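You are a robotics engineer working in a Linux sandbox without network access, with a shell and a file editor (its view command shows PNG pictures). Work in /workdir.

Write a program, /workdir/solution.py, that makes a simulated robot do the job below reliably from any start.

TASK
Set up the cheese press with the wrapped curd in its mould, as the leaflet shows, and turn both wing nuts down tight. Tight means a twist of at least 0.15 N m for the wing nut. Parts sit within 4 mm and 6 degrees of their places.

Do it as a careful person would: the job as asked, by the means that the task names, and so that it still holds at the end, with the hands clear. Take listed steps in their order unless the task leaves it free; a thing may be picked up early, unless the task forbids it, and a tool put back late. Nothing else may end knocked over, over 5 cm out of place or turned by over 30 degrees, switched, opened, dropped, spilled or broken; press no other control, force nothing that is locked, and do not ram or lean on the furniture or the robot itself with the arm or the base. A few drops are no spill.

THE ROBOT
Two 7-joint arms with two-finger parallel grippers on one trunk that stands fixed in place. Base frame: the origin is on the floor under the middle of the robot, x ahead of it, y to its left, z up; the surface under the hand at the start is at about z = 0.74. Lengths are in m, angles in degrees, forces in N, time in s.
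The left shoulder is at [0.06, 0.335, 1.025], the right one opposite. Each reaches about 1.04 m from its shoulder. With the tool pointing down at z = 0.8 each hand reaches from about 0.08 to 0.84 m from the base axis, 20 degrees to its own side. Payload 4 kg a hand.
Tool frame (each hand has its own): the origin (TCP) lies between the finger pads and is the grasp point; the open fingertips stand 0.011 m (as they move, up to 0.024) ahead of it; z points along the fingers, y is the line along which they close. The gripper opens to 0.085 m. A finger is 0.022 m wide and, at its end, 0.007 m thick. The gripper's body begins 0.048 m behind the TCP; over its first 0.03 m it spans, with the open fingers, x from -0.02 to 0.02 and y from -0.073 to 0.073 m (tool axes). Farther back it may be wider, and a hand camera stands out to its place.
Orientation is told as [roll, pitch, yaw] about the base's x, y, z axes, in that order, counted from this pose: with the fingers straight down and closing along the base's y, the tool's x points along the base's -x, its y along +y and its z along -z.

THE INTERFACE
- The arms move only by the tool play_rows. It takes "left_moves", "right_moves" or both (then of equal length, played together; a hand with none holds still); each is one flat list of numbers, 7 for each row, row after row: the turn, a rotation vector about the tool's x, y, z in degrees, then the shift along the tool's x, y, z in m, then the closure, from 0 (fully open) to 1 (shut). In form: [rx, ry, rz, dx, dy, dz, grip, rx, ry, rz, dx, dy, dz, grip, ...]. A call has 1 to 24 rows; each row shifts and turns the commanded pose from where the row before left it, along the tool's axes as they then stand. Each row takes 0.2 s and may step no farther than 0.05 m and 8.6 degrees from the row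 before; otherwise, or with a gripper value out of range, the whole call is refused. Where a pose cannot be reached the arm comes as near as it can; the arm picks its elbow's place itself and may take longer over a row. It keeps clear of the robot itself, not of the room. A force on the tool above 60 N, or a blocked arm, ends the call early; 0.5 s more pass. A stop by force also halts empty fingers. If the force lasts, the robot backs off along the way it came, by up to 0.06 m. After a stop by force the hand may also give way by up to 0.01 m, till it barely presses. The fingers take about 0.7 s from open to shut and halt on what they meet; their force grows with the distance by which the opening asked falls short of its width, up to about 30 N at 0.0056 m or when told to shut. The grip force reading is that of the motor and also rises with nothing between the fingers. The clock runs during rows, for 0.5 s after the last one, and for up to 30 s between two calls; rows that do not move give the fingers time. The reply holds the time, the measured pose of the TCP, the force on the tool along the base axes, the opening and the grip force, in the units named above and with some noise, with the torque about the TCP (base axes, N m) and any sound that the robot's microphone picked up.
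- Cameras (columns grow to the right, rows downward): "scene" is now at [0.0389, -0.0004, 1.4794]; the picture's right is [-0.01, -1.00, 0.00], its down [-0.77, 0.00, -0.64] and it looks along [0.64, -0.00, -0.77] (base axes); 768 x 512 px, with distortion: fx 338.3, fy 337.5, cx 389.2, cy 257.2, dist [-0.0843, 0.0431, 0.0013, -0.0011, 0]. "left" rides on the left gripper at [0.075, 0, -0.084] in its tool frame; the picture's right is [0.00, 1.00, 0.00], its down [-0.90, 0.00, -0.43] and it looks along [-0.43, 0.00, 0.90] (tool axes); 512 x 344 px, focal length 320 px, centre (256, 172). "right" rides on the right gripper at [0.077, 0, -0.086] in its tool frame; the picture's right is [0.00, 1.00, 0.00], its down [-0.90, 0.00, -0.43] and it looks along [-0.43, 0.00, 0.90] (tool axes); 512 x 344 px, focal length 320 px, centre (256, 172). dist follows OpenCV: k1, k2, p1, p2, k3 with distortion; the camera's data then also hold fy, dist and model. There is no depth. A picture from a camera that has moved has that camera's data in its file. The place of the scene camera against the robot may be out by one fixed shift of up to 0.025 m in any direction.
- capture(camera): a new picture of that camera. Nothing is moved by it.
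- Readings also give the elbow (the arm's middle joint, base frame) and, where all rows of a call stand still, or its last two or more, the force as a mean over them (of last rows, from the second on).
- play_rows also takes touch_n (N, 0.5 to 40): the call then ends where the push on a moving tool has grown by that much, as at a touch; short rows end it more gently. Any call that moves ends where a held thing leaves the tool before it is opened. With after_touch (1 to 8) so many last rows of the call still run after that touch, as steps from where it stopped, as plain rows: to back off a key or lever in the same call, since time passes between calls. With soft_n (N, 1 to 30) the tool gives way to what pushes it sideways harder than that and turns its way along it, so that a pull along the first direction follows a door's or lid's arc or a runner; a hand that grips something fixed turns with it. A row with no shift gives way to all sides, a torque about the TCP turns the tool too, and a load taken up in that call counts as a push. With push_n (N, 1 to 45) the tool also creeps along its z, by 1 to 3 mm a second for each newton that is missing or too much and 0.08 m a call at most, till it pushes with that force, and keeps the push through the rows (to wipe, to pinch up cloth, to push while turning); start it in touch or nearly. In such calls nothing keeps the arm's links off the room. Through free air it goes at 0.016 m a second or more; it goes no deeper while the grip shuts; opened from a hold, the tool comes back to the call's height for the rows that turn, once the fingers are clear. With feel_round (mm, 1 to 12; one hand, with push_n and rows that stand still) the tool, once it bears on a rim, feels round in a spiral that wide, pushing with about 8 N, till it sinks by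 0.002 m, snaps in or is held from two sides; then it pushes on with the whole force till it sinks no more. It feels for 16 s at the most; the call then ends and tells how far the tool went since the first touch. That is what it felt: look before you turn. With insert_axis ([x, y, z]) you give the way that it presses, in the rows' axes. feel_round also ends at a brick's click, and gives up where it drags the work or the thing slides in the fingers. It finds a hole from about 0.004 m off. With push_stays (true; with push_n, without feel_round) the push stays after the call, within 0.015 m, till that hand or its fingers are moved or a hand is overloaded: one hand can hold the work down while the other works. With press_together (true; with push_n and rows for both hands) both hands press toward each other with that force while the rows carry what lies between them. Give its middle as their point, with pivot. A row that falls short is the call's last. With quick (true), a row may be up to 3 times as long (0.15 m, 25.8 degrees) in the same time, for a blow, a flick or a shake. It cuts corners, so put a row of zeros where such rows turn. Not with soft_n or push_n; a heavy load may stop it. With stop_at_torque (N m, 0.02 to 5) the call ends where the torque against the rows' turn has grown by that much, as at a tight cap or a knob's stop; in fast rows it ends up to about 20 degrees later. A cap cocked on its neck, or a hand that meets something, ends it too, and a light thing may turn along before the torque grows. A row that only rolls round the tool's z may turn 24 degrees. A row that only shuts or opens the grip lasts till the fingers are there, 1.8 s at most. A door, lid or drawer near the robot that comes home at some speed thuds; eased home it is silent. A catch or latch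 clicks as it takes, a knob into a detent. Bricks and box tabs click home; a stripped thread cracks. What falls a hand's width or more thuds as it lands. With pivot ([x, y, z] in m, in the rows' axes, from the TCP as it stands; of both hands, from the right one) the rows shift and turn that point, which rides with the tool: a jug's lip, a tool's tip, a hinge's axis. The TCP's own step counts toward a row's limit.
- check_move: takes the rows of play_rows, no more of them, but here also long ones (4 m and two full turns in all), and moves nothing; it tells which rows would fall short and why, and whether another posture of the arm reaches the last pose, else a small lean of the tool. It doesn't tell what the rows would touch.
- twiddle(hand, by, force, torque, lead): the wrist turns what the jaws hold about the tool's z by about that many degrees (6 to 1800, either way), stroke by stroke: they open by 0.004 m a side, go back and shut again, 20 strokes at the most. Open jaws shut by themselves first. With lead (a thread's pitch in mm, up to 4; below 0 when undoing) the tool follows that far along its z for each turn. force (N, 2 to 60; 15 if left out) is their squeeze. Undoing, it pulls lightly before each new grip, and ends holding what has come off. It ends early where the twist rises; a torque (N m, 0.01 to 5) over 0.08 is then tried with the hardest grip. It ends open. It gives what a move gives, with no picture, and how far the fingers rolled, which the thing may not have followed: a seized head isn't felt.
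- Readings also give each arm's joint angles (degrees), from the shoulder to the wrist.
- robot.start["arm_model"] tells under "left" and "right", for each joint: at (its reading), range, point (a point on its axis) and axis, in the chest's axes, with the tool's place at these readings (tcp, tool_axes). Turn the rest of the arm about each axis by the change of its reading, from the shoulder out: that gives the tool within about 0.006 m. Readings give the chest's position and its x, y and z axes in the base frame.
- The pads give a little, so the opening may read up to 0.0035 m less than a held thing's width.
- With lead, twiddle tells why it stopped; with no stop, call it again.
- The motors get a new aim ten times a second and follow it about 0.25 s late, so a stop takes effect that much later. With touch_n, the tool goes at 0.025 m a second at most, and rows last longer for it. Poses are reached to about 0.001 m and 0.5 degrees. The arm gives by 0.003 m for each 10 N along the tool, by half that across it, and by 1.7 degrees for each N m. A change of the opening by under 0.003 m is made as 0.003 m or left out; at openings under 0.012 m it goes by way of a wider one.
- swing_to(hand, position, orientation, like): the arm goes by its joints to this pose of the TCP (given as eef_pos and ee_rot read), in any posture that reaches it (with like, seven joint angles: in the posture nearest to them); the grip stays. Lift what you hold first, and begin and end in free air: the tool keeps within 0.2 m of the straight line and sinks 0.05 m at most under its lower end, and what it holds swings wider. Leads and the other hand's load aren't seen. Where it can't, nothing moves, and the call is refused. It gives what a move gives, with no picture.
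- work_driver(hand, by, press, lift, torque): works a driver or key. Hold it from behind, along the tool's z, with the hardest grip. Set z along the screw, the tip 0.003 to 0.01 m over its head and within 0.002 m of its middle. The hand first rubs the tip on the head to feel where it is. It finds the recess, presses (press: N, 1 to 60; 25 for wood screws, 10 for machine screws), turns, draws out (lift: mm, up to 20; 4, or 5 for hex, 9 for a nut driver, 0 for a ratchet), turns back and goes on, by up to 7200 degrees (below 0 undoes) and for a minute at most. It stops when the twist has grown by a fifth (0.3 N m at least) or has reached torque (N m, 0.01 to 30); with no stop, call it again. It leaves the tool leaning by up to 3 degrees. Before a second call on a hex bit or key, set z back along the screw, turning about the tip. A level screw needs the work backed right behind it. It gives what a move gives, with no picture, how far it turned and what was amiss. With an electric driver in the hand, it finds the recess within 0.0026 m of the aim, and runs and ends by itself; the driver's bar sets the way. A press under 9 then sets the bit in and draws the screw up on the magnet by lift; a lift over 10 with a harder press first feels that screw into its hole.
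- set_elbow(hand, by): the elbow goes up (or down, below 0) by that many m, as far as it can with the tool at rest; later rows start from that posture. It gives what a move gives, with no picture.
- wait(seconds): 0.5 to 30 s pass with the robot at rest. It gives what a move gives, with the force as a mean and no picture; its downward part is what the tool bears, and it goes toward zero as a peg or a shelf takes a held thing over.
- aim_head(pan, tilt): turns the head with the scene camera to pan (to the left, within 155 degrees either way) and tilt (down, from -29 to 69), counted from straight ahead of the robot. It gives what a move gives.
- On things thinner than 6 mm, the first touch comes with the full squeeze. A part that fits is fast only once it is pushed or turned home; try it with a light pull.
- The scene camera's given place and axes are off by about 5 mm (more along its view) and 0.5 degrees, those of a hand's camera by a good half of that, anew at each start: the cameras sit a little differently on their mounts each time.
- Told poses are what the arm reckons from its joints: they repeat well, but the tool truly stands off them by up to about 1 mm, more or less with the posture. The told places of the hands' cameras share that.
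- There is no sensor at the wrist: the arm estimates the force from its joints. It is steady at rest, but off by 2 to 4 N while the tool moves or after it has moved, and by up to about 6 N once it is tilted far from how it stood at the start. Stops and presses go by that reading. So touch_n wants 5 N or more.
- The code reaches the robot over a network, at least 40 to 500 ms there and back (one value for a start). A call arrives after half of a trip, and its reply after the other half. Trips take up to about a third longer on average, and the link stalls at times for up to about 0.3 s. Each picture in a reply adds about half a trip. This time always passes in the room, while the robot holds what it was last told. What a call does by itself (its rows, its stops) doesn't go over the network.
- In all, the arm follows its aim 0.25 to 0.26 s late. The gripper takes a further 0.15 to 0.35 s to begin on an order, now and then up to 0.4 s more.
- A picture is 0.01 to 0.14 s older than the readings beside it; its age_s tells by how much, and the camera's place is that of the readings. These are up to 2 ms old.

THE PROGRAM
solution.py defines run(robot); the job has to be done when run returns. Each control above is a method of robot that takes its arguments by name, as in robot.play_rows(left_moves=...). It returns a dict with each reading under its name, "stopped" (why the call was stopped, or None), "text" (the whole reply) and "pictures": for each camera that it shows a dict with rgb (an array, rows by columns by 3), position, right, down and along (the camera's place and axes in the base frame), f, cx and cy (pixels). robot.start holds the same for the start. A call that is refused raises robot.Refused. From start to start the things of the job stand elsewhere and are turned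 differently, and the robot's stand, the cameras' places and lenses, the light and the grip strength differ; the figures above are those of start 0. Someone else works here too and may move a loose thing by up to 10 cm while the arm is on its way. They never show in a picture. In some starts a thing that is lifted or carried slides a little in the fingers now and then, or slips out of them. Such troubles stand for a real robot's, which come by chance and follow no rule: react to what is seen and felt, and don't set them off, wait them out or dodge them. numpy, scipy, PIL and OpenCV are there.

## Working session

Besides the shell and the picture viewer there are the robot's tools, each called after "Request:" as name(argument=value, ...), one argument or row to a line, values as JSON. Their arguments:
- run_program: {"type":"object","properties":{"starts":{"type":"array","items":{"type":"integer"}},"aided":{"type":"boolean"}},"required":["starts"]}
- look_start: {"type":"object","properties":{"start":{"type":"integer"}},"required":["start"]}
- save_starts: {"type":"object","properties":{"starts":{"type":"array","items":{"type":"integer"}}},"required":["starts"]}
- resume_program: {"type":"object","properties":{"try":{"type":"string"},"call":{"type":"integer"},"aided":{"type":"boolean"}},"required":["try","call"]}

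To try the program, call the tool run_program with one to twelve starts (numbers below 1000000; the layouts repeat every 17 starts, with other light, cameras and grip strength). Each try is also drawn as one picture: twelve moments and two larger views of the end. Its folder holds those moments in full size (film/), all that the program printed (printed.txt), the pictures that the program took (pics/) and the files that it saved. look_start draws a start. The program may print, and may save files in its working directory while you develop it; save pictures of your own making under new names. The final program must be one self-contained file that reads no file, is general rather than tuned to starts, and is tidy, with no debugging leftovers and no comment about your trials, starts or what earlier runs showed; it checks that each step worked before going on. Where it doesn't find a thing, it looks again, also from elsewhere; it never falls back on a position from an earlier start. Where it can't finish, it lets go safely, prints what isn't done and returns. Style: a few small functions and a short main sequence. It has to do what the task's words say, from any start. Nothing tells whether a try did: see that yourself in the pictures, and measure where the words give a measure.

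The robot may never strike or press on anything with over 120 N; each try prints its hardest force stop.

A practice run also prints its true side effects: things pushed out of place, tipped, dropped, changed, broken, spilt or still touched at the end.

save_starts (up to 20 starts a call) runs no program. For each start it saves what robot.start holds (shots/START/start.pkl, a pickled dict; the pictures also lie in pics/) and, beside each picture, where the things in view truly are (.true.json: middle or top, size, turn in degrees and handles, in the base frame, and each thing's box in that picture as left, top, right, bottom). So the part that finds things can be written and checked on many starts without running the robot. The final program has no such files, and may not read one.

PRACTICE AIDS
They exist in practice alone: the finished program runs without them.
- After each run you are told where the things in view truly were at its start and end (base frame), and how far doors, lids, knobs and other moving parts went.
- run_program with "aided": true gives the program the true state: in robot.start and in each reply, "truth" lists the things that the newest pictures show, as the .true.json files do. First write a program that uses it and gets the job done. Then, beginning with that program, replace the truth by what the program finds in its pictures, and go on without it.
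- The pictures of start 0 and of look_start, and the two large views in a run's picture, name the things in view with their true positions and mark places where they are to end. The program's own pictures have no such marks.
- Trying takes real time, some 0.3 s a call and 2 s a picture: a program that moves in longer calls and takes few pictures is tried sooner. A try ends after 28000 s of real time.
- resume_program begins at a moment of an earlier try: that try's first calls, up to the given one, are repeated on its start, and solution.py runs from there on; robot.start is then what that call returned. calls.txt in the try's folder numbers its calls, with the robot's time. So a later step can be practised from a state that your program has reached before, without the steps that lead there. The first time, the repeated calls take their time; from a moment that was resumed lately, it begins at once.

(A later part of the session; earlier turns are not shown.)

```bash
cd /workdir && cat src/e_arm.py src/f_bench.py
```

```text
# ---------------------------------------------------------------- the arms

EASY_POSTURE = np.array([0, 45, -40, 90, 35, 60, 0.0])
JOINT_LIMITS = np.array([(-160, 160), (5, 115), (-160, 160), (15, 140), (-160, 160), (15, 110), (-150, 150)])


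class Arm:
    """An arm with its gripper, its camera and the part that it holds."""

    def __init__(self, robot, side):
        self.robot, self.side, self.name = robot, side, 'left' if side > 0 else 'right'
        model = robot.start['arm_model'][self.name]
        chest = pose(robot.start['chest position'], np.transpose(robot.start['chest axes']))
        self.zero, self.pivots = np.array(model['at']), apply(chest, model['point'])
        self.axes = unit(np.array(model['axis']) @ chest[:3, :3].T)
        self.tool = chest @ pose(model['tcp'], np.transpose(model['tool_axes']))
        self.lens, self.wood, self.opening = np.eye(4), np.zeros(2), OPEN
        self.load = self.hold = self.grip = None
        self.note(robot.start)

    def note(self, reply):
        """Takes the readings from a reply; returns why its call was stopped, if it was."""
        position, angles, self.width, self.squeeze, self.joints = (
            reply[f'{self.name}_{key}'] for key in ('eef_pos', 'ee_rot', 'gripper_width', 'gripper_force', 'joint angles'))
        self.T = pose(position, Rotation.from_euler('xyz', angles, degrees=True).as_matrix() @ DOWN)
        if self.load:
            self.load.T = self.T @ self.hold
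        return reply['stopped']

    def chain(self, joints):
        """The joints' points and axes, and the tool's pose."""
        T, points, axes = np.eye(4), [], []
        spins = Rotation.from_rotvec(self.axes * (joints - self.zero)[:, None], degrees=True).as_matrix()
        for pivot, axis, spin in zip(self.pivots, self.axes, spins):
            points.append(apply(T, pivot))
            axes.append(T[:3, :3] @ axis)
            T = T @ pose(pivot - spin @ pivot, spin)
        return np.array(points), np.array(axes), T @ self.tool

    def posture(self, T):
        """Joint angles for a tool pose with the elbow up and out, and by how much they miss it."""
        joints = EASY_POSTURE.copy()
        for _ in range(20):
            points, axes, tool = self.chain(joints)
            miss = np.r_[T[:3, 3] - tool[:3, 3], 0.3 * np.radians(swing_between(tool[:3, 2], T[:3, 2]))]
            if length(miss) < MM:
                break
            rates = np.hstack([np.cross(axes, tool[:3, 3] - points), 0.3 * axes]) * (np.arange(7) != 2)[:, None]
            change = np.degrees(np.linalg.solve(rates @ rates.T + 1e-4 * np.eye(7), rates @ miss))
            joints += change * min(1, 25 / np.abs(change).max())
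        joints[6] = wrap(joints[6] + self.side * turn_of(inverse(tool) @ T)[2])
        return joints, length(miss)

    def strain(self, T):
        """A cost for coming near the joints' limits."""
        joints, miss = self.posture(T)
        spare = np.minimum(joints - JOINT_LIMITS[:, 0], JOINT_LIMITS[:, 1] - joints)
        return np.inf if miss > MM or spare.min() < 0 else np.maximum(20 - spare, 0).sum()

    def wound(self, T=None):
        """How far the wrist is rolled clockwise from the middle of its range, now or at a pose."""
        return self.side * (self.joints if T is None else self.posture(T)[0])[6]

    def route(self, start, end, stride):
        """Poses along a straight way, rolling the way round that the wrist's range allows."""
        shift, swing = end[:3, 3] - start[:3, 3], swing_between(start[:3, 2], end[:3, 2])
        roll = turn_of(inverse(moved(start, spin=swing)) @ end)[2]
        if length(shift) > 0.05 or np.hypot(roll, length(swing)) > 5:
            roll += 360 * round((self.wound(end) - self.wound() - roll) / 360)
        count = int(max(length(shift) / stride, np.hypot(length(swing), roll) / 8)) + 1
        return [moved(start, k * shift, k * swing) @ turn(k * roll * Z) for k in np.linspace(0, 1, count + 1)]

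    def moves(self, poses):
        steps = [inverse(a) @ b for a, b in zip(poses, poses[1:])]
        rows = [[*turn_of(step), *step[:3, 3], 1 - self.opening / OPEN] for step in steps]
        return {f'{self.name}_moves': np.ravel(rows).tolist()}

    def play(self, poses, **options):
        """Moves through the poses; returns why it stopped early, if it did."""
        for first in range(0, len(poses) - 1, 24):
            stopped = self.note(self.robot.play_rows(**self.moves(poses[first:first + 25]), **options))
            if stopped:
                return stopped

    def go(self, T, within=2 * MM):
        """Moves straight to a pose through free air."""
        for _ in range(3):
            miss = inverse(self.T) @ T
            if length(miss[:3, 3]) + 0.08 * np.radians(length(turn_of(miss))) < within:
                return
            poses = self.route(self.T, T, 0.03)
            if len(poses) > 3 and 'fall short' in self.robot.check_move(**self.moves(thinned(poses)))['text']:
                raise Trouble('a pose is out of reach')
            if stopped := self.play(poses):
                raise Trouble(stopped)
        if length(self.T[:3, 3] - T[:3, 3]) > 4 * MM:
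            raise Trouble('the hand did not arrive')

    def lower(self, T, touch=6):
        """Creeps to a pose or till the hand meets something; returns how far above the pose it ends."""
        while True:
            start = self.T[2, 3]
            stopped = self.play(self.route(self.T, T, 3 * MM), touch_n=touch)
            above, progress = self.T[2, 3] - T[2, 3], start - self.T[2, 3]
            if not stopped or above < 4 * MM or progress < 2.5 * MM:
                return above

    def twist(self, angle, lead=0.0, **options):
        """Rolls the hand clockwise and advances it by a thread's lead for each turn."""
        angles = np.linspace(0, angle, int(abs(angle) / 8.4) + 2)
        return self.play([self.T @ pose(a / 360 * lead * Z) @ turn(a * Z) for a in angles], **options)

    def jaw(self, opening):
        if opening != self.opening:
            self.opening = opening
            if self.play([self.T, self.T]):
                self.play([self.T, self.T])

    def holds(self):
        return abs(self.width - self.grip.width) < min(4 * MM, 0.7 * self.grip.width)

    def clasp(self, grip):
        """Shuts the fingers, a little further each time if a soft thing gives way; tells whether they hold it."""
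        self.grip = grip
        for extra in (0, 0.6 * MM, 1.2 * MM) if grip.squeeze else [0]:
            self.jaw(grip.squeeze - extra)
            if self.holds() and self.squeeze > 1:
                return True
            self.jaw(grip.loose)

    def swing(self, T):
        """Goes to a pose by the joints, into the easy posture."""
        angles = Rotation.from_matrix(T[:3, :3] @ DOWN).as_euler('xyz', degrees=True)
        self.note(self.robot.swing_to(hand=self.name, position=T[:3, 3].tolist(), orientation=angles.tolist(),
                                      like=self.posture(T)[0].tolist()))

    def look(self):
        self.note(self.robot.wait(seconds=0.5))
        return View(self.robot.capture(camera=self.name)['pictures'][self.name], self)


def thinned(poses):
    """No more of the poses than one call takes."""
    return [poses[round(i)] for i in np.linspace(0, len(poses) - 1, min(len(poses), 25))]


# ---------------------------------------------------------------- the work bench

TABLE_Z = 0.74
TABLE_CORNERS = np.array([(0.2, -0.6), (0.9, 0.6)])
CAMERA, CAMERA_AXIS = np.array([0.076, 0, -0.085]), np.array([-0.43, 0, 0.9])

# Where the hand must not go, from the board, and how far that may lie back: the table, the leaflet behind the
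# board, and what stands beyond its ends.
FENCES = [(box(-800, 800, -400, 500, -50, 0), 0 * Z),
          (Prism([(-350, 145, 0), (-350, 225, 280), (-350, 500, 280), (-350, 500, 0)], (700, 0, 0)), 0.05 * Y),
          (box(400, 800, -200, 500, 0, 110), 0.12 * X), (box(-800, -490, -400, 500, 0, 400), -0.03 * X)]


def cheapest(options, surcharge, budget=np.inf):
    """The best of (cost, option) pairs once a surcharge that is slow to work out is added, with its total."""
    choice = None
    for cost, option in sorted(options, key=lambda pair: pair[0]):
        if cost >= budget:
            break
        cost += surcharge(option)
        if cost < budget:
            budget, choice = cost, option
    return budget, choice


class Bench:
    """What is known of the board, the parts and the press so far, and the arm that is at work."""

    def __init__(self, robot):
        self.arms = {side: Arm(robot, side) for side in SIDES}
        self.arm, self.board = self.arms[1], Part('board')
        self.fences = {Body([solid], 30): give for solid, give in FENCES}
        self.nuts = [Part('nut', side * ROD_X) for side in SIDES]
        self.parts = [*map(Part, ('base', 'dish', 'mould', 'curd', 'follower', 'block', 'bar')), *self.nuts]
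        self.scene, self.base, self.press, self.overview = [self.board, *self.fences, *self.parts], self.parts[0], [], []
        self.chance = np.random.default_rng(0)

    def seat(self, part, height):
        """The pose in which a part is centred on its place in the press, at a height over the base's foot."""
        T = self.base.T @ pose([part.offset, 0, height])
        for support in self.press:
            if part.kind in ROUND and support.kind in ('dish', 'mould', 'follower') and support is not part:
                T[:2, 3] = support.T[:2, 3]
        return T

    def height(self, part):
        return part.T[2, 3] - self.base.T[2, 3]

    # Moving about

    def room(self, T, opening, spare=None):
        """The least gap from the hand at T, and from its load, to everything else."""
        arm = self.arm
        moving = [gripper(opening).at(T)] + ([arm.load.at(T @ arm.hold)] if arm.load else [])
        return min(a.gap(b) for a in moving for b in self.scene if b not in (spare, arm.load))

    def travel(self, T):
        """Goes up, across and down to a pose, no higher than it takes to clear what stands in the way."""
        arm = self.arm
        for z in np.arange(min(arm.T[2, 3], T[2, 3]), 1.2, 0.01):
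            way = arm.route(raised(arm.T, z), raised(T, z), 0.015)
            if all(self.room(step, arm.opening) > 0.012 for step in way):
                break
        else:
            raise Trouble('the way is blocked')
        for stop in (way[0], way[-1], T):
            arm.go(stop)

    def park(self):
        arm = self.arm
        self.travel(hand_down((0.52, 0.4 * arm.side, 1.03), 180))
        arm.jaw(OPEN)

    def use(self, side):
        """Changes to the arm on that side, and has it take its own measure of the press."""
        if self.arm.side != side:
            self.park()
            self.arm = self.arms[side]
            if self.press:
                self.check_press()

    # Looking

    def survey(self):
        """Looks over the table with both hands' cameras and finds the loose parts."""
        self.overview = []
        for side in (self.arm.side, -self.arm.side):
            self.arm, views = self.arms[side], []
            for y, pitch in ((0.34, 7), (0.34, 25), (0.17, 25), (0.17, 7), (0, 7), (0, 25)):
                self.travel(hand_down((0.52, side * y, 1.32), 180, pitch) @ pose(0.31 * Z))
                self.arm.jaw(OPEN)
                views.append(self.arm.look())
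            fit([], views, freedom(0, 0), arms=[self.arm])
            self.arm.wood = np.median([view.wood for view in views], 0)
            self.overview += views
            self.park()
        self.find_all()
        if self.press:
            self.check_press()

    def find_all(self):
        board = self.board
        if not search(board, [TABLE_Z], self.overview, TABLE_CORNERS, []):
            raise Trouble('the parts board was not found')
        fit([board], self.overview, freedom(2, (0, 0, 0.3)), arms=list(self.arms.values()))
        board.T = board.resting(spun_like(upright(board.T), turn(-90 * Z), 180), TABLE_Z)
        for fence, give in self.fences.items():
            fence.T = board.T @ pose(give)
        loose = sorted((part for part in self.parts if part not in self.press), key=lambda part: -part.radius)
        for done, part in enumerate(loose, 1):
            known = [body for body in self.scene if body not in loose[done:]]
            search(part, TABLE_Z + MM * np.array([4, 19]), self.overview, TABLE_CORNERS, known)
        for fence, give in self.fences.items():
            for share in np.linspace(0, 1, 11):
                fence.T = board.T @ pose(share * give)
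                if min(fence.gap(part) for part in self.parts) > 0.005:
                    break

    def look_at(self, body, yaws):
        """Close pictures of a body's place, with the hand turned to each of the yaws."""
        arm, views = self.arm, []
        outward = unit(np.cross(body.centre - arm.pivots[1], Z))
        for yaw in sorted(yaws, reverse=arm.wound() < 0):
            options = []
            for slant, back in itertools.product((0, 15, -15, 30, -30, 45), (0, 0.04, 0.08)):
                T = turn(slant * outward) @ hand_down((0, 0, 0), arm.side * yaw)
                eye = CAMERA + (0.15 + 0.9 * body.radius + back) * CAMERA_AXIS
                options.append((abs(slant) + 500 * back, pose(body.centre) @ T @ pose(-eye)))
            _, T = cheapest(options, lambda T: arm.strain(T) if self.room(T, OPEN) > 0.02 else np.inf)
            if T is not None:
                self.travel(T)
                arm.jaw(OPEN)
                views.append(arm.look())
        if not views:
            raise Trouble(f'the {body.kind} is out of sight')
        return views

    def locate(self, part):
        """Measures a loose part from close by, following it where it has been moved."""
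        floors = {TABLE_Z + MM * z for z in (0, 9, 19, 28, *HEIGHTS.get(part.kind, ())[:2])}
        for _ in range(3):
            aim = part.centre
            views = self.look_at(part, np.array([30, 120, 210]) + self.chance.uniform(-10, 10))
            if not any(search(part, floors, views, [aim[:2] - reach, aim[:2] + reach], self.scene, 0.25)
                       for reach in (part.radius + 0.02, part.radius + 0.12)):
                break
            if length(part.centre - aim) < 0.03:
                fit([self.board], views, freedom((2, 2, 0), (0, 0, 0.2)), self.scene)
                return
        raise Trouble(f'the {part.kind} was not found')

    def check_press(self):
        """Measures the press from all round, and with it the camera."""
        for _ in range(2):
            before, views = self.base.T, self.look_at(self.base, (10, 85, 160, 235))
            if fit(self.press, views, freedom((5, 5, 2), (0, 0, 2)), self.scene) > 0.45:
                fit([self.base], views, freedom(2, (0, 0, 0.5)), self.scene, [self.arm])
                for part in self.press[1:]:
                    last = part.T
                    if fit([part], views, freedom(1.5, 1), self.scene) < part.seen:
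                        part.T = last
                return views
            before = self.base.T
            self.locate(self.base)
            self.base.T = spun_like(self.base.T, before, 180)
            for part in self.press[1:]:
                part.T = self.base.T @ inverse(before) @ part.T
        raise Trouble('the press was not found')

    def follow_press(self, view):
        if fit(self.press, [view], freedom((1.5, 1.5, 0), (0, 0, 0.4)), self.scene) < 0.3:
            raise Trouble('the press is no longer where it was')

    def check_hold(self, view):
        """Measures how the load lies in the fingers."""
        arm = self.arm
        quality = fit([arm.load], [view], freedom((3, 1, 3), (2, 5, 2), arm.T[:3, :3]), self.scene)
        if quality < arm.load.seen or not arm.holds():
            raise Trouble(f'the {arm.load.kind} has slipped')
        arm.hold = inverse(arm.T) @ arm.load.T
```

```bash
cd /workdir && cat src/g_plan.py src/h_job.py
```

```text
# ---------------------------------------------------------------- planning

def effort(bench, T, openings, part):
    """A cost for working at a pose: joints near their limits, fingers near other things."""
    cost = bench.arm.strain(T) + bench.arm.strain(moved(T, 0.05 * Z))
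    for lift, wanted in ((3 * MM, 4 * MM), (12 * MM, 12 * MM)):
        if cost < np.inf:
            gap = min(bench.room(moved(T, lift * Z), opening, part) for opening in openings)
            cost += 60 * max(0, 1 - gap / wanted) if gap > 0.5 * MM else np.inf
    return cost + bench.chance.uniform(0, 3)


def plan(bench, part, grips, ends):
    """The easiest grip, with the tool's poses for taking the part and for leaving it at one of the ends."""
    least, way = np.inf, None
    for rank, grip in enumerate(grips):
        for cost, tools in grip.tools(part.T):
            starts, cost = [(2 * lean(T), T) for T in tools], cost + 20 * rank
            taking, start = cheapest(starts, lambda T: np.inf if gripper(grip.wide).at(T).gap(part) < 0.5 * MM else
                                     effort(bench, T, (grip.wide, grip.width), part), least - cost)
            if start is not None:
                leaving, end = cheapest(ends(inverse(part.T) @ start),
                                        lambda T: effort(bench, T, (grip.loose, grip.width), part), least - cost - taking)
                if end is not None:
                    least, way = cost + taking + leaving, (grip, start, end)
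    return way


def plan_shove(bench, part):
    """The tool's poses at the start and the end of a push with the shut fingers."""
    options, foot = [], part.points()[:, 2].min()
    others = [body for body in bench.scene if body is not part]
    ring = Tube(0, part.radius / MM + 12, 5, 5).rings(5 * MM)[:, :3] + (*part.centre[:2], foot)
    for yaw, height, side in itertools.product(range(0, 360, 20), (3 * MM, 12 * MM), SIDES):
        way = side * turn(yaw * Z)[:3, 0]
        back = ((part.centre - part.points()) @ way).max() + 0.016
        start = hand_down((*(part.centre - back * way)[:2], foot + height + fingertip(0)), yaw)
        crowd = np.mean(np.min([other.distance(ring + 0.025 * way) for other in others], 0) < 0)
        options.append((300 * crowd + 1000 * height, (start, moved(start, 0.03 * way))))
    _, ends = cheapest(options, lambda ends: sum(effort(bench, moved(T, -2 * MM * Z), [0], part) for T in ends))
    if not ends:
        raise Trouble(f'the {part.kind} cannot be reached')
    return ends


def on_press(bench, part):
    """The ends that put a part in its place."""
    seat = bench.seat(part, HEIGHTS[part.kind][1] * MM)
    spins = [turn(spin * Z) for spin in range(0, 360, 180 if part.kind == 'bar' else 15)]
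    return lambda tool: [(2 * lean(T), T) for T in (seat @ spin @ tool for spin in spins) if lean(T) < 35]


def on_board(bench, part):
    """The ends that leave a part on a free spot of the board, upright if it can be done."""
    spots = apply(bench.board.T, [(x, y, 9 * MM) for x in (-0.2, -0.12, 0, 0.12, 0.2) for y in (-0.08, 0, 0.06)])
    gaps = np.min([other.distance(points) for other in bench.parts if other is not part
                   for points in (spots, spots + 0.025 * Z)] + [bench.board.distance(spots + 0.015 * Z) * 10], 0)
    costs = 1000 * np.maximum(part.radius + 0.03 - gaps, 0) + 50 * length(spots - (0.52, 0.12 * bench.arm.side, 0.75))

    def ends(tool):
        for yaw, pitch in itertools.product(range(0, 360, 30), range(-75, 76, 15)):
            T = hand_down((0, 0, 0), yaw, pitch) @ inverse(tool)
            off = abs(wrap(tilt(T), 90))
            for i in np.argsort(costs)[:3] if off < 33 else ():
                rest = part.resting(moved(T, spots[i] - part.at(T).centre), spots[i, 2])
                yield costs[i] + 0.7 * abs(pitch) + 3 * off + 200 * round(tilt(T) / 90), rest @ tool
    return ends


def near_robot(bench, base):
    """The ends that leave the base on bare table before the board."""
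    spots = []
    for x, y in itertools.product(np.arange(-0.14, 0.15, 0.02), (-0.23, -0.245, -0.26, -0.275)):
        T = bench.board.T @ pose([x, y, 0])
        gap = min(base.at(T).gap(other) for other in bench.parts[1:])
        cost = 300 * abs(T[1, 3] - 0.03) + 300 * abs(y + 0.26) + 2000 * max(0.05 - gap, 0)
        spots.append((cost, T))
    _, spot = cheapest(spots, lambda T: 300 * clutter(bench.overview, T[:3, 3]))
    return lambda tool: [(lean(T), T) for T in (spot @ turn(spin * Z) @ tool for spin in HALF_TURNS)]


def clutter(views, spot):
    """The share of the base's footprint round a spot that does not look like the table's wood."""
    _, hues = flat_maps(views, spot[:2] + np.outer(SIDES, (0.08, 0.12)), spot[2])
    return np.mean(length(hues) > 0.2)


# ---------------------------------------------------------------- handling

def pick(bench, part, grip, tool):
    """Takes a part, after a last look that it is still there, and lifts it clear."""
    arm = bench.arm
    arm.jaw(grip.wide)
    hover = raised(tool, part.points()[:, 2].max() + fingertip(grip.wide) + 0.018)
    bench.travel(hover)
    twin, others = part.at(part.T), [body for body in bench.scene if body is not part]
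    if fit([twin], [arm.look()], freedom((3, 3, 0), 0), others) < part.seen or length(twin.centre - part.centre) > 3 * MM:
        raise Trouble(f'the {part.kind} is no longer where it was')
    arm.go(hover, within=0.7 * MM)
    arm.lower(moved(tool, -6 * MM * grip.low * Z))
    if arm.T[2, 3] > tool[2, 3] + 4 * MM:
        raise Trouble(f'the fingers met something on the way to the {part.kind}')
    if not arm.clasp(grip):
        raise Trouble(f'the fingers missed the {part.kind}')
    arm.load, arm.hold = part, inverse(arm.T) @ part.T
    arm.play(arm.route(arm.T, moved(arm.T, 0.015 * Z), 4 * MM))
    bench.check_hold(arm.look())


def release(arm):
    arm.load = None
    arm.jaw(arm.grip.loose)


def put_down(bench, tool):
    """Lowers the load on to the surface under that tool pose and lets go."""
    arm = bench.arm
    bench.travel(moved(tool, 0.02 * Z))
    arm.lower(moved(tool, -0.008 * Z), touch=9 if arm.load is bench.base else 6)
    release(arm)


def insert(bench, part, tool):
    """Centres the load over its place by sight, lowers it in and lets go."""
    arm = bench.arm
    _, low, entry = MM * np.array(HEIGHTS[part.kind])

    def aim(height):
        return spun_like(bench.seat(part, height), part.T, 180 if part.kind == 'bar' else 1) @ inverse(arm.hold)

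    bench.travel(moved(tool, (entry - low + 0.014) * Z))
    for attempt in range(4):
        for _ in range(2):
            view = arm.look()
            bench.check_hold(view)
            bench.follow_press(view)
            aside = np.append(bench.chance.normal(0, 0.3 * MM * attempt, 2), 0)
            arm.go(moved(aim(entry + 0.006), aside), within=0.5 * MM)
        if arm.lower(moved(arm.T, (low - 0.002 - bench.height(part)) * Z)) < 6 * MM:
            return release(arm)
        arm.go(raised(arm.T, aim(entry + 0.008)[2, 3]))
    raise Trouble(f'the {part.kind} does not go into its place')


def shove(bench, part):
    """Pushes a part that cannot be gripped where it lies a little way towards more room."""
    arm, (start, end) = bench.arm, plan_shove(bench, part)
    arm.jaw(0)
    bench.travel(raised(start, part.points()[:, 2].max() + fingertip(0) + 0.015))
    if arm.lower(start) < 4 * MM:
        arm.play(arm.route(arm.T, moved(arm.T, end[:3, 3] - start[:3, 3]), 3 * MM), touch_n=8)


def let_go(bench):
    """Leaves what the hand still holds on a free spot, and takes the hand out of the way."""
    arm = bench.arm
    if arm.load and arm.holds():
        ends = near_robot if arm.load is bench.base else on_board
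        openings = (arm.grip.loose, arm.grip.width)
        _, tool = cheapest(ends(bench, arm.load)(inverse(arm.hold)), lambda T: effort(bench, T, openings, arm.load))
        put_down(bench, arm.T if tool is None else tool)
    elif arm.grip and arm.opening < arm.grip.loose:
        release(arm)
    bench.park()


# ---------------------------------------------------------------- the wing nuts

PITCH, WIDE_OF_WINGS, TIGHT = 1.25 * MM, 52 * MM, 0.3


def straddle(bench, nut):
    """Measures a nut on its rod and sets the open fingers beside its wings; returns how far it is from the bar."""
    arm = bench.arm
    arm.jaw(WIDE_OF_WINGS)
    above = hand_down(bench.seat(nut, 0.21)[:3, 3], 0)
    bench.travel(above @ turn(-arm.wound(above) * Z))
    view = arm.look()
    nut.T = bench.seat(nut, bench.height(nut))
    bench.follow_press(view)
    twins = [nut.at(nut.T @ turn(yaw * Z)) for yaw in range(0, 180, 20)]
    others = [body for body in bench.scene if body is not nut]
    matches = [fit([twin], [view], freedom((0, 0, 2), (0, 0, 8)), others) for twin in twins]
    if max(matches) < nut.seen:
        raise Trouble('a nut is not on its rod')
    nut.T = twins[np.argmax(matches)].T
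    tool = spun_like(hand_down(bench.seat(nut, 170.5 * MM)[:3, 3], heading(nut.T[:, 0])), arm.T, 180)
    arm.go(raised(tool, arm.T[2, 3]), within=0.5 * MM)
    if arm.lower(tool) > 3 * MM:
        raise Trouble('the fingers met something on the way to a nut')
    return bench.height(nut) - HEIGHTS['nut'][0] * MM


def stroke(arm, angle):
    """Turns the nut between the fingers clockwise by up to that angle; returns how far, and whether it resisted."""
    if arm.wound() > 75:
        arm.jaw(WIDE_OF_WINGS)
        arm.twist(-180, PITCH)
    arm.grip, angle = GRIPS['nut'][0], min(angle, 100 - arm.wound())
    arm.jaw(0)
    if arm.width < 0.012:
        raise Trouble('the fingers missed the nut')
    return angle, arm.twist(angle, PITCH, stop_at_torque=TIGHT)


def run_down(bench, attempt, nut):
    """Spins a nut down till it is just short of the bar."""
    bench.use(-1 if bench.base.T[1, 3] > 0 else 1)
    for _ in range(4):
        angle = 360 * (straddle(bench, nut) - 0.8 * MM) / PITCH
        if angle < 180:
            return
        while angle > 30:
            turned, resisted = stroke(bench.arm, min(angle, 180))
            nut.T = moved(nut.T, -PITCH * turned / 360 * Z)
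            angle = 0 if resisted else angle - turned
    raise Trouble('a nut does not run down its rod')


# ---------------------------------------------------------------- the job

def seated(bench, part):
    low, high, _ = MM * np.array(HEIGHTS[part.kind])
    x, y, z = apply(inverse(bench.base.T), part.T[:3, 3])
    top = high if part.kind == 'nut' else low
    return np.hypot(x - part.offset, y) < 4 * MM and low - 3 * MM < z < top + 3 * MM and tilt(part.T) < 6


def side_of(bench, part, attempt):
    return 1 if part.T[1, 3] + bench.chance.normal(0, 0.04 * attempt) > 0 else -1


def place_base(bench, attempt):
    base = bench.base
    bench.press = []
    bench.use(side_of(bench, base, attempt))
    bench.locate(base)
    way = plan(bench, base, GRIPS['base'], near_robot(bench, base))
    if not way:
        raise Trouble('the base cannot be reached')
    pick(bench, base, *way[:2])
    put_down(bench, way[2])
    base.T = base.resting(upright(base.T), TABLE_Z)
    bench.press = [base]
    bench.check_press()


def put_on(bench, attempt, part):
    """Brings a part to its place; one that cannot be taken for that is first stood up on a free spot."""
    bench.use(side_of(bench, part, attempt))
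    for _ in range(5):
        bench.locate(part)
        if seated(bench, part):
            break
        if way := plan(bench, part, GRIPS[part.kind][:1], on_press(bench, part)):
            pick(bench, part, *way[:2])
            insert(bench, part, way[2])
            if part.kind == 'curd':
                part.T = bench.seat(part, HEIGHTS['curd'][0] * MM)
            break
        if way := plan(bench, part, GRIPS[part.kind], on_board(bench, part)):
            pick(bench, part, *way[:2])
            put_down(bench, way[2])
        else:
            shove(bench, part)
    if refine(part, bench.check_press(), bench.scene) < part.seen or not seated(bench, part):
        raise Trouble(f'the {part.kind} is not in its place')
    bench.press.append(part)


def persist(bench, step, *what):
    """Does a step; after a mishap it frees the hand, looks over the table afresh and tries again."""
    for attempt in range(6):
        try:
            if attempt or not bench.overview:
                let_go(bench)
                bench.survey()
            return step(bench, attempt, *what)
        except (Trouble, bench.arm.robot.Refused) as mishap:
            print(f'Trying again: {mishap}')
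    raise Trouble(f'{step.__name__} failed')


def wake(bench):
    for arm in bench.arms.values():
        if np.abs(arm.posture(arm.T)[0] - arm.joints)[:6].max() > 60:
            arm.swing(hand_down((0.52, 0.4 * arm.side, 1.06), 90 * arm.side))
        bench.arm = arm
        bench.park()


def run(robot):
    bench = Bench(robot)
    wake(bench)
    persist(bench, place_base)
    for part in bench.parts[1:]:
        persist(bench, put_on, part)
    for nut in bench.nuts:
        persist(bench, run_down, nut)
    persist(bench, tighten)
    let_go(bench)
```

```bash
cd /workdir && cat dev/tail.py dev/exp1.py dev/lib.py dev/smoke.py dev/sub.py mk.sh; ls runs | tail -30
```

```text
# ---- dev wrapper
import pickle, time, traceback, builtins, os
np.set_printoptions(precision=4, suppress=True, linewidth=200)
class Dev:
    calls = 0; clock = 0; truth = []; pics = []; bench = None; t0 = time.time(); states = {}; last = None; cpu = 0
def log(*a):
    with open('log.txt', 'a') as f: builtins.print(f'[{Dev.calls} {Dev.clock:.0f}s p{len(Dev.pics)}]', *a, file=f)
def print(*a):
    log('PRINT', *a); builtins.print(f'[{Dev.calls}]', *(str(x)[:150] for x in a))
class Spy:
    def __init__(s, robot): s._r = robot; s.start = robot.start; s.Refused = robot.Refused
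    def __getattr__(s, name):
        def call(**kw):
            Dev.calls += 1
            r = getattr(s._r, name)(**kw); Dev.clock = r.get('clock', Dev.clock); Dev.last = r
            if name == 'wait': Dev.last_wait = r
            if name == 'capture': Dev.truth = r.get('truth', [])
            if name == 'check_move' and 'fall short' in r['text']: log('SHORT', r['text'][:300])
            odd = [l for l in r['text'].split('\n') if l and not any(k in l for k in ('_eef', '_ee_', '_contact', '_torque:', '_gripper', '_joint', '_elbow', 'chest', 'head pan', 'clock', 'allow', 'mean force', 'every row', 'picture'))]
            if odd and name not in ('capture', 'check_move'): log('   ', name, ' | '.join(odd).replace('the force on the tool changed by as much as was asked', 'touch').split('; the commanded')[0][:300])
            return r
        return call
def vs(part):
    ts = [t for t in Dev.truth if t['name'].split()[-1] == part.kind]
    s = f'{part.kind} {part.T[:3, 3]} tilt {tilt(part.T):.1f} yaw {heading(part.T[:2, 0]):.1f}'
    if ts:
        t = min(ts, key=lambda t: length(part.centre - t['centre']))
        s += f" ERR {np.round(1000 * (part.centre - t['centre']), 1)} foot {1000 * (part.points()[:, 2].min() - t['foot_top_z'][0]):.1f} true tilt {t['tilt']} yaw {t['yaw']}"
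    return s
def hook(owner, name, after):
    f = owner[name] if isinstance(owner, dict) else getattr(owner, name)
    def g(*a, **k):
        t = time.process_time(); r = f(*a, **k); after(r, time.process_time() - t, *a, **k); return r
    g.__name__ = name
    owner.__setitem__(name, g) if isinstance(owner, dict) else setattr(owner, name, g)
G = globals()
def state():
    b = Dev.bench
    return dict(poses=[p.T for p in b.scene], press=[b.parts.index(p) for p in b.press], side=b.arm.side, offsets=[p.offset for p in b.parts],
                lens={s: a.lens for s, a in b.arms.items()}, opening={s: a.opening for s, a in b.arms.items()}, wood={s: a.wood for s, a in b.arms.items()}, clock=Dev.clock, calls=Dev.calls)
def on_look(v, dt, arm):
    Dev.pics.append(dict(arm=arm.name, T=arm.T, width=arm.width, told=v.told, f=v.f, truth=Dev.truth, state=state(), load=arm.load and Dev.bench.parts.index(arm.load)))
hook(Arm, 'look', on_look)
hook(Bench, '__init__', lambda r, dt, b, robot: setattr(Dev, 'bench', b))
hook(G, 'search', lambda r, dt, part, *a, **k: log(f'search {r} {match([(v, part) for v in a[1]], a[3]):.2f} {dt:.0f}s', vs(part)))
def on_fit(r, dt, bodies, views, motions, scene=(), arms=()):
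    if motions.shape[1] == 2 and motions[5].any(): return
    if arms or (bodies and Dev.bench.press and bodies[0] is Dev.bench.base and len(bodies) == len(Dev.bench.press)) or len(views) == 1:
        log(f'  fit {r:.2f} n{len(bodies)} v{len(views)}', vs(bodies[0]) if bodies else '', *(f'lens {a.name} {np.round(a.lens[:3, 3] * 1000, 1)} {np.round(turn_of(a.lens), 2)}' for a in arms))
hook(G, 'fit', on_fit)
def on_press_check(views, dt, b):
    for p in b.press[1:]: log(f'  press {match([(v, p) for v in views], b.scene):.2f} rel {np.round(1000 * apply(inverse(b.base.T), p.T[:3, 3]), 1)}', vs(p))
hook(Bench, 'check_press', on_press_check)
hook(G, 'seated', lambda r, dt, b, p: log('seated', r, np.round(1000 * apply(inverse(b.base.T), p.T[:3, 3]), 1), vs(p)) if length(p.T[:2, 3] - b.base.T[:2, 3]) < 0.1 else None)
def on_plan(way, dt, b, part, grips, ends):
    log(f'plan {part.kind} {dt:.0f}s', b.arm.name, *(() if not way else (f'grip {GRIPS[part.kind].index(way[0])}', *(f'| {T[:3, 3]} lean {lean(T):.0f} q {np.round(b.arm.posture(T)[0])}' for T in way[1:]))))
hook(G, 'plan', on_plan)
def force(arm): return np.array(Dev.last.get(arm.name + '_contact_force', []))
hook(Arm, 'lower', lambda r, dt, arm, T, **k: log(f'lower ends {1000 * r:.1f} above; z {arm.T[2, 3]:.4f} F {force(arm)} q {np.round(arm.joints)}'))
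hook(Arm, 'jaw', lambda r, dt, arm, o: log(f'jaw {o:.4f} width {arm.width:.4f} gf {Dev.last.get(arm.name + "_gripper_force")}') if o < 0.084 else None)
hook(Bench, 'check_hold', lambda r, dt, b, v: log('  hold', np.round(1000 * b.arm.hold[:3, 3], 1), np.round(turn_of(b.arm.hold), 1), 'w', b.arm.width, 'gf', b.arm.squeeze))
def tr(kind, near=None):
    ts = [t for t in Dev.truth if t['name'].split()[-1] == kind]
    return min(ts, key=lambda t: length(near - t['centre']) if near is not None else 0) if ts else dict(yaw=np.nan, centre=[np.nan] * 3, tilt=np.nan)
hook(G, 'straddle', lambda r, dt, b, nut: log(f'straddle gap {1000 * r:.2f} wound {b.arm.wound():.0f}', vs(nut), 'base', tr('base')['centre'], tr('base')['yaw'], 'bar tilt', tr('bar')['tilt']))
hook(G, 'stroke', lambda r, dt, arm, a: log(f'stroke {r[0]:.0f} {"RESISTED" if r[1] else ""} wound {arm.wound():.0f} w {arm.width} T {arm.T[:3, 3]} F {force(arm)} Tz {Dev.last[arm.name + "_torque"][2]} q3 {arm.joints[2]}'))
hook(G, 'plan_shove', lambda r, dt, b, p: log('SHOVE', r[0][:3, 3], r[1][:3, 3]))
_persist = persist
def persist(bench, step, *what):
    Dev.states[Dev.calls] = state(); log('=====', step.__name__, *(getattr(w, 'kind', w) for w in what), 'real', round(time.time() - Dev.t0), 'cpu', round(time.process_time()))
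    pickle.dump(dict(pics=Dev.pics, states=Dev.states, start={k: v for k, v in bench.arm.robot.start.items() if k != 'pictures'}), open('dev.pkl', 'wb'))
    return _persist(bench, step, *what)
def restore(robot, path, calls):
    D = pickle.load(open(path, 'rb')); S = D['states'][calls]
    robot.start = {**D['start'], **robot.start}; Dev.calls = calls
    b = Bench(robot)
    for p, T in zip(b.scene, S['poses']): p.T = T
    for p, o in zip(b.parts, S['offsets']): p.offset = o
    for s, a in b.arms.items(): a.lens, a.opening, a.wood = S['lens'][s], S['opening'][s], S['wood'][s]
    b.press, b.arm = [b.parts[i] for i in S['press']], b.arms[S['side']]
    return b
_run = run
def run(robot):
    spy = Spy(robot)
    try: G.get('experiment', _run)(spy)
    except Exception:
        log(traceback.format_exc()); builtins.print(traceback.format_exc()[-600:])
    log('END real', round(time.time() - Dev.t0), 'cpu', round(time.process_time()))
    pickle.dump(dict(pics=Dev.pics, states=Dev.states, start={k: v for k, v in spy.start.items() if k != 'pictures'}), open('dev.pkl', 'wb'))


def tighten(bench, attempt):
    arm = bench.arm
    mode = int(abs(arm.robot.start['left_eef_pos'][0]) * 1e4) % 2
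    for rnd in range(5):
        nut = bench.nuts[rnd % 2]
        gap = straddle(bench, nut)
        y0, twiddling, hits = tr('base')['yaw'], mode != (rnd > 2), 0
        for k in range(max(int(gap / PITCH * 8), 1) if rnd == 0 else 16):
            if twiddling:
                if arm.wound() > 75:
                    arm.jaw(WIDE_OF_WINGS); arm.twist(-180, PITCH)
                before = arm.T
                reply = arm.robot.twiddle(hand=arm.name, by=45, force=30, torque=TIGHT, lead=1.25)
                resisted = arm.note(reply) or 'rose' in reply['text']; arm.opening = arm.width
            else:
                _, resisted = stroke(arm, 45)
                before = arm.T
            view = arm.look(); tz = Dev.last_wait[arm.name + '_torque'][2]
            twin = bench.base.at(bench.base.T); q = fit([twin], [view], freedom((3, 3, 0), (0, 0, 3)), [b for b in bench.scene if b is not bench.base])
            n, b = tr('nut', nut.centre), tr('base')
            log(f"TIGHT r{rnd} {'twiddle' if twiddling else 'own'} {'RESISTED' if resisted else ''} roll {turn_of(inverse(before) @ arm.T)[2]:.0f} wound {arm.wound():.0f} lag {wrap(n['yaw'] - heading(arm.T[:, 0]), 180):.0f} nut yaw {n['yaw']} z {n['centre'][2]} w {arm.width} Tz {tz} z {arm.T[2, 3]:.4f} base {b['centre'][:2]} {b['yaw']} seen {q:.2f} {heading(twin.T[:, 0]) - heading(bench.base.T[:, 0]):.1f}")
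            hits += bool(resisted)
            if hits == 2 or abs(wrap(b['yaw'] - y0)) > 3: break
        arm.jaw(WIDE_OF_WINGS)
        if abs(wrap(tr('base')['yaw'] - y0)) > 1: bench.check_press()
    bench.check_press()
    log('FINAL', [seated(bench, p) for p in bench.parts[1:]])
import json, pickle, sys, time, glob, os, types
SRC = ''.join(open(f).read() for f in sorted(glob.glob('/workdir/src/[a-h]_*.py')))
exec(compile(SRC, 'src', 'exec'))
np.set_printoptions(precision=4, suppress=True, linewidth=200)
def fake(name='right'): return types.SimpleNamespace(name=name, lens=np.eye(4), wood=np.zeros(2), T=np.eye(4), width=0.085)
def cam_in_tool(x=0.077, z=-0.086):
    s = np.radians(25.5); return pose([x, 0, z], np.transpose([[0, 1, 0], [-np.cos(s), 0, -np.sin(s)], [-np.sin(s), 0, np.cos(s)]]))
def mkview(pic, arm, T=None, w=0.085):
    told = pose(pic['position'], np.transpose([pic[k] for k in ('right', 'down', 'along')]))
    arm.T = told @ inverse(pickle.load(open('/workdir/data/mount0.pkl','rb'))[arm.name]) if T is None else T; arm.width = w
    v = View(pic, arm); v.rgb = pic['rgb']; return v
def loadview(path, arm, w=0.085):
    d = json.load(open(path + '.json')); d['rgb'] = cv2.imread(path + '.png')[:, :, ::-1].copy()
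    v = mkview(d, arm, w=w); v.name = os.path.basename(path); return v
def overlay(v, bodies, others=(), crop=None, sc=3, size=None):
    im = cv2.resize(v.rgb[:, :, ::-1], None, fx=sc, fy=sc, interpolation=cv2.INTER_CUBIC)
    for b in bodies:
        offs = np.arange(-4, 5, dtype=np.float32) / 2
        P, _, m = v.edge_marks(b, [o for o in [*others, *bodies] if o is not b], offs)
        s = (m * np.exp(-0.5 * (offs / 1.2) ** 2)).max(1) if len(m) else []
        for p, k in zip(v.project(P), s): cv2.circle(im, tuple(int(x) for x in np.rint(((p + 0.5) * sc - 0.5) * 4)), 4, (255, 255, 0) if k > 0.4 else (0, 0, 255), -1, cv2.LINE_AA, 2)
    if crop is not None:
        c = v.project(crop.centre); r = size or 1.15 * crop.radius * v.f / length(v.T[:3, 3] - crop.centre)
        M = np.float32([[1, 0, (r - c[0]) * sc], [0, 1, (r - c[1]) * sc]]); im = cv2.warpAffine(im, M, (int(2 * r * sc),) * 2)
    return im
def sheet(ims, cols, cell=None, out='/workdir/pics/m.png', labels=None):
    if cell: ims = [cv2.resize(i, (cell, int(cell * i.shape[0] / i.shape[1])), interpolation=cv2.INTER_AREA) for i in ims]
    for i, l in zip(ims, labels or []): cv2.putText(i, l, (3, 14), 0, 0.45, (255, 255, 255), 1)
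    while len(ims) % cols: ims.append(np.zeros_like(ims[0]))
    cv2.imwrite(out, np.vstack([np.hstack(ims[i:i + cols]) for i in range(0, len(ims), cols)]))
def survey_data(i):
    D = pickle.load(open(f'/workdir/data/survey_{i}.pkl', 'rb')); arms = {n: fake(n) for n in ('left', 'right')}
    views = [mkview(e['pic'], arms[e['arm']], pose(e['p'], e['R']), e['w']) for e in D['log']]
    T = []
    for e in D['log']:
        for t in e['truth']:
            if not any(t['name'] == u['name'] and length(np.subtract(t['centre'], u['centre'])) < 0.005 for u in T): T.append(t)
    for t in T: t['kind'] = t['name'].split()[-1]
    return arms, views, T, D['start']
class Group:
    def __init__(s, bodies): s.bodies = bodies; s.T = np.eye(4); s.centre = np.mean([b.centre for b in bodies], 0); s.radius = 0.1
    def edges(s, eye):
        E = [b.edges(eye) for b in s.bodies]; return np.vstack([e[0] for e in E]), np.vstack([e[1] for e in E])
    def hides(s, p, eye, skin): return np.any([b.hides(p, eye, skin) for b in s.bodies], 0)
def true_body(t, step=3):
    return Body(SOLIDS[t['kind']], step, pose([*t['centre'][:2], t['foot_top_z'][0]]) @ turn(t['yaw'] * Z))
def nopads(views):
    for v in views: v.pads.edges = lambda eye: (np.zeros((1,3)), np.array([X]))
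def survey_cal(i, which=None):
    arms, views, T, s = survey_data(i); LL = pickle.load(open('/workdir/data/lenses.pkl', 'rb'))
    for n, a in arms.items(): a.lens = LL[(i, n, which) if which else (i, n)]
    return arms, views, T, s
def nut_pose(t, roll=0):
    return pose(t['centre']) @ turn(t['yaw'] * Z) @ turn(t['tilt'] * X) @ turn(roll * Z) @ pose([0, 0, -0.0115])
class Run:
    """Pictures and states of a try."""
    def __init__(s, name):
        s.dir = f'/workdir/runs/{name}'; s.D = pickle.load(open(s.dir + '/dev.pkl', 'rb')); s.P = s.D['pics']
        s.files = [f for f in sorted(glob.glob(s.dir + '/pics/*.png'), key=lambda f: int(os.path.basename(f).split('_')[0])) if not os.path.basename(f).startswith('000')]
    def bench(s, k):
        b = Bench(types.SimpleNamespace(start=s.D['start'], Refused=KeyError)); S = s.P[k - 1]['state']
        for p, T in zip(b.scene, S['poses']): p.T = T
        for p, o in zip(b.parts, S['offsets']): p.offset = o
        for sd, a in b.arms.items(): a.lens, a.opening, a.wood = S['lens'][sd], S['opening'][sd], S.get('wood', {}).get(sd, a.wood)
        b.press, b.arm = [b.parts[i] for i in S['press']], b.arms[S['side']]; b.arm.T = s.P[k - 1]['T']; b.arm.width = s.P[k - 1]['width']
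        return b
    def view(s, k, b):
        e = s.P[k - 1]; arm = b.arms[1 if e['arm'] == 'left' else -1]; keep = arm.T, arm.width; arm.T, arm.width = e['T'], e['width']
        d = json.load(open(s.files[k - 1][:-4] + '.json')); d['rgb'] = cv2.imread(s.files[k - 1])[:, :, ::-1].copy()
        v = View(d, arm); v.rgb = d['rgb']; v.truth = e['truth']; v.tool = e['T']; arm.T, arm.width = keep
        assert length(v.told[:3, 3] - e['told'][:3, 3]) < 1e-3
        return v
    def truth(s, k, part):
        return min([t for t in s.P[k - 1]['truth'] if t['name'].split()[-1] == part.kind], key=lambda t: length(part.centre - t['centre']))
from scipy.spatial import cKDTree
OFFS = np.arange(-8, 9, dtype=np.float32) / 2
def measure(view, body, others=(), width=1.0):
    P, rate, mark = view.edge_marks(body, others, OFFS)
    pull = mark * np.exp(-0.5 * (OFFS / width) ** 2)
    return P, rate, pull.sum(1) / (pull.sum(1) + 0.3), pull @ OFFS / (pull.sum(1) + 1e-9)
def param_rates(view, build, p, T, step, P, rate):
    J = []
    for k in range(len(p)):
        q = np.array(p, float); q[k] += 1e-3
        E = Body(build(q), step, T).edges(view.T[:3, 3])[0]
        d, i = cKDTree(E).query(P); J.append(np.where(d < 2e-5, ((E[i] - P) * rate).sum(1) / 1e-3, 0))
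    return np.transpose(J)
def schur(Jg, Jl, w, r):
    A = Jl.T * w @ Jl + np.eye(Jl.shape[1]); B = Jl.T * w @ Jg
    return Jg.T * w @ Jg - B.T @ np.linalg.solve(A, B), Jg.T @ (w * r) - B.T @ np.linalg.solve(A, Jl.T @ (w * r))
def refit_dims(build, p, groups, step=1, rounds=(2, 1.5, 1.2, 1, 1, 0.8, 0.8, 0.8)):
    p = np.array(p, float); M = freedom(1.5, 3)
    for width in rounds:
        H, g, qs = np.eye(len(p)) * 2, np.zeros(len(p)), []
        for G in groups:
            body = Body(build(p), step, G['T']); qs.append(fit([body], G['views'], freedom(0.7, 2))); G['T'] = body.T
            Jg, Jl, W, Rr = [], [], [], []
            for v in G['views']:
                P, rate, w, r = measure(v, body, (), width)
                Jg.append(param_rates(v, build, p, body.T, step, P, rate)); Jl.append(twist_rates(P, rate, body.centre) @ M); W.append(w); Rr.append(r)
            h, gg = schur(np.vstack(Jg), np.vstack(Jl), np.concatenate(W), np.concatenate(Rr)); H += h; g += gg
        p += 1.5 * np.linalg.solve(H, g); print(np.round(p, 2), np.round(qs, 2), flush=True)
    return p
"""Runs solution.py against a kinematic dummy with vision stubbed out: catches slips of the pen."""
import pickle, sys, os, types, time
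os.makedirs('/tmp/smoke', exist_ok=True); os.chdir('/tmp/smoke'); os.path.exists('log.txt') and os.remove('log.txt')
layout = int(sys.argv[1]) if sys.argv[1:] else 0
exec(compile(open('/workdir/solution.py').read(), 'solution.py', 'exec'))
D = pickle.load(open(f'/workdir/data/survey_{layout}.pkl', 'rb')); POSES = pickle.load(open(f'/workdir/data/poses_{layout}.pkl', 'rb'))
class Dummy:
    Refused = KeyError
    def __init__(s):
        s.start = D['start']; s.arms = {n: Arm(s, k) for n, k in (('left', 1), ('right', -1))}; s.T = {n: a.T for n, a in s.arms.items()}; s.w = dict(left=OPEN, right=OPEN); s.n = 0; s.turned = 0
    def reply(s, **more):
        r = dict(stopped=None, text='every row is in reach', clock=s.n, truth=[]); s.n += 1
        for n, T in s.T.items():
            a = B[0].arms[s.arms[n].side]; g = a.grip
            w = max(s.w[n], g.width) if g and s.w[n] <= g.squeeze + 1e-4 else s.w[n]
            r.update({f'{n}_eef_pos': T[:3, 3], f'{n}_ee_rot': Rotation.from_matrix(T[:3, :3] @ DOWN).as_euler('xyz', degrees=True), f'{n}_gripper_width': w, f'{n}_gripper_force': 20, f'{n}_joint angles': a.posture(T)[0], f'{n}_contact_force': [0, 0, 0], f'{n}_torque': [0, 0, 0]})
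        return {**r, **more}
    def play_rows(s, **k):
        for n in s.T:
            rows = np.reshape(k.get(n + '_moves', []), (-1, 7)); assert len(rows) <= 24
            for row in rows:
                assert length(row[:3]) <= 8.6 and length(row[3:6]) <= .05 and 0 <= row[6] <= 1, row
                s.T[n] = s.T[n] @ pose(row[3:6], turn(row[:3])[:3, :3]); s.w[n] = OPEN * (1 - row[6])
        return s.reply()
    def twiddle(s, hand, by, **k):
        s.turned += 1; s.w[hand] = 0.028; s.T[hand] = s.T[hand] @ turn((by if s.turned < 4 else 5) * Z)
        return s.reply(text='stopped: the twist at the wrist rose to the torque asked for' * (s.turned > 3), **{'fingers rolled': by if s.turned < 4 else 5})
    def check_move(s, **k): return dict(text='every row is in reach')
    def wait(s, seconds): return s.reply()
    def swing_to(s, hand, position, orientation, like):
        s.T[hand] = pose(position, Rotation.from_euler('xyz', orientation, degrees=True).as_matrix() @ DOWN); return s.reply()
    def capture(s, camera): return dict(pictures={camera: D['log'][0]['pic']}, text='', truth=[])
B = []; _init = Bench.__init__
def init(b, r): _init(b, r); B.append(b)
Bench.__init__ = init
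def find_all(b):
    for p, T in zip(b.scene, POSES):
        if p not in b.press: p.T = T
Bench.find_all = find_all
def fit(bodies, views, *a, **k): return 0.7
def match(*a): return 0.7
def refine(p, *a): return 0.7
def search(p, *a):
    if p.kind == 'nut' and 8 < tilt(p.T) < 40: p.T = p.resting(upright(p.T), .749)
    return True
def clutter(*a): return 0
t0 = time.time(); d = Dummy(); run(d); sys.stdout.write(f'done {d.n} {time.time() - t0:.0f}s\n')
def sub(f, *pairs):
    f='/workdir/src/'+f if '/' not in f else f
    s=open(f).read()
    for a,b in pairs:
        assert s.count(a)==1, (f,a,s.count(a))
        s=s.replace(a,b)
    open(f,'w').write(s)
def cut(f, a, b, new=''):
    f='/workdir/src/'+f if '/' not in f else f
    s=open(f).read(); i=s.index(a); j=s.index(b,i+1) if b else len(s)
    open(f,'w').write(s[:i]+new+s[j:])
#!/bin/bash
# usage: mk.sh [final | experiment.py]
cd /workdir
cat src/[a-z]_*.py > solution.py
[ "$1" = final ] && exit 0
cat dev/tail.py $1 >> solution.py
python -m py_compile solution.py
019_start0
020_start1
020_start10
020_start11
020_start12
020_start2
020_start3
020_start4
020_start5
020_start6
020_start7
020_start8
020_start9
021_start13
021_start14
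021_start15
021_start16
022_start0
023_start18
023_start19
023_start20
023_start21
023_start22
023_start24
023_start25
023_start27
023_start30
023_start31
023_start32
023_start33
```

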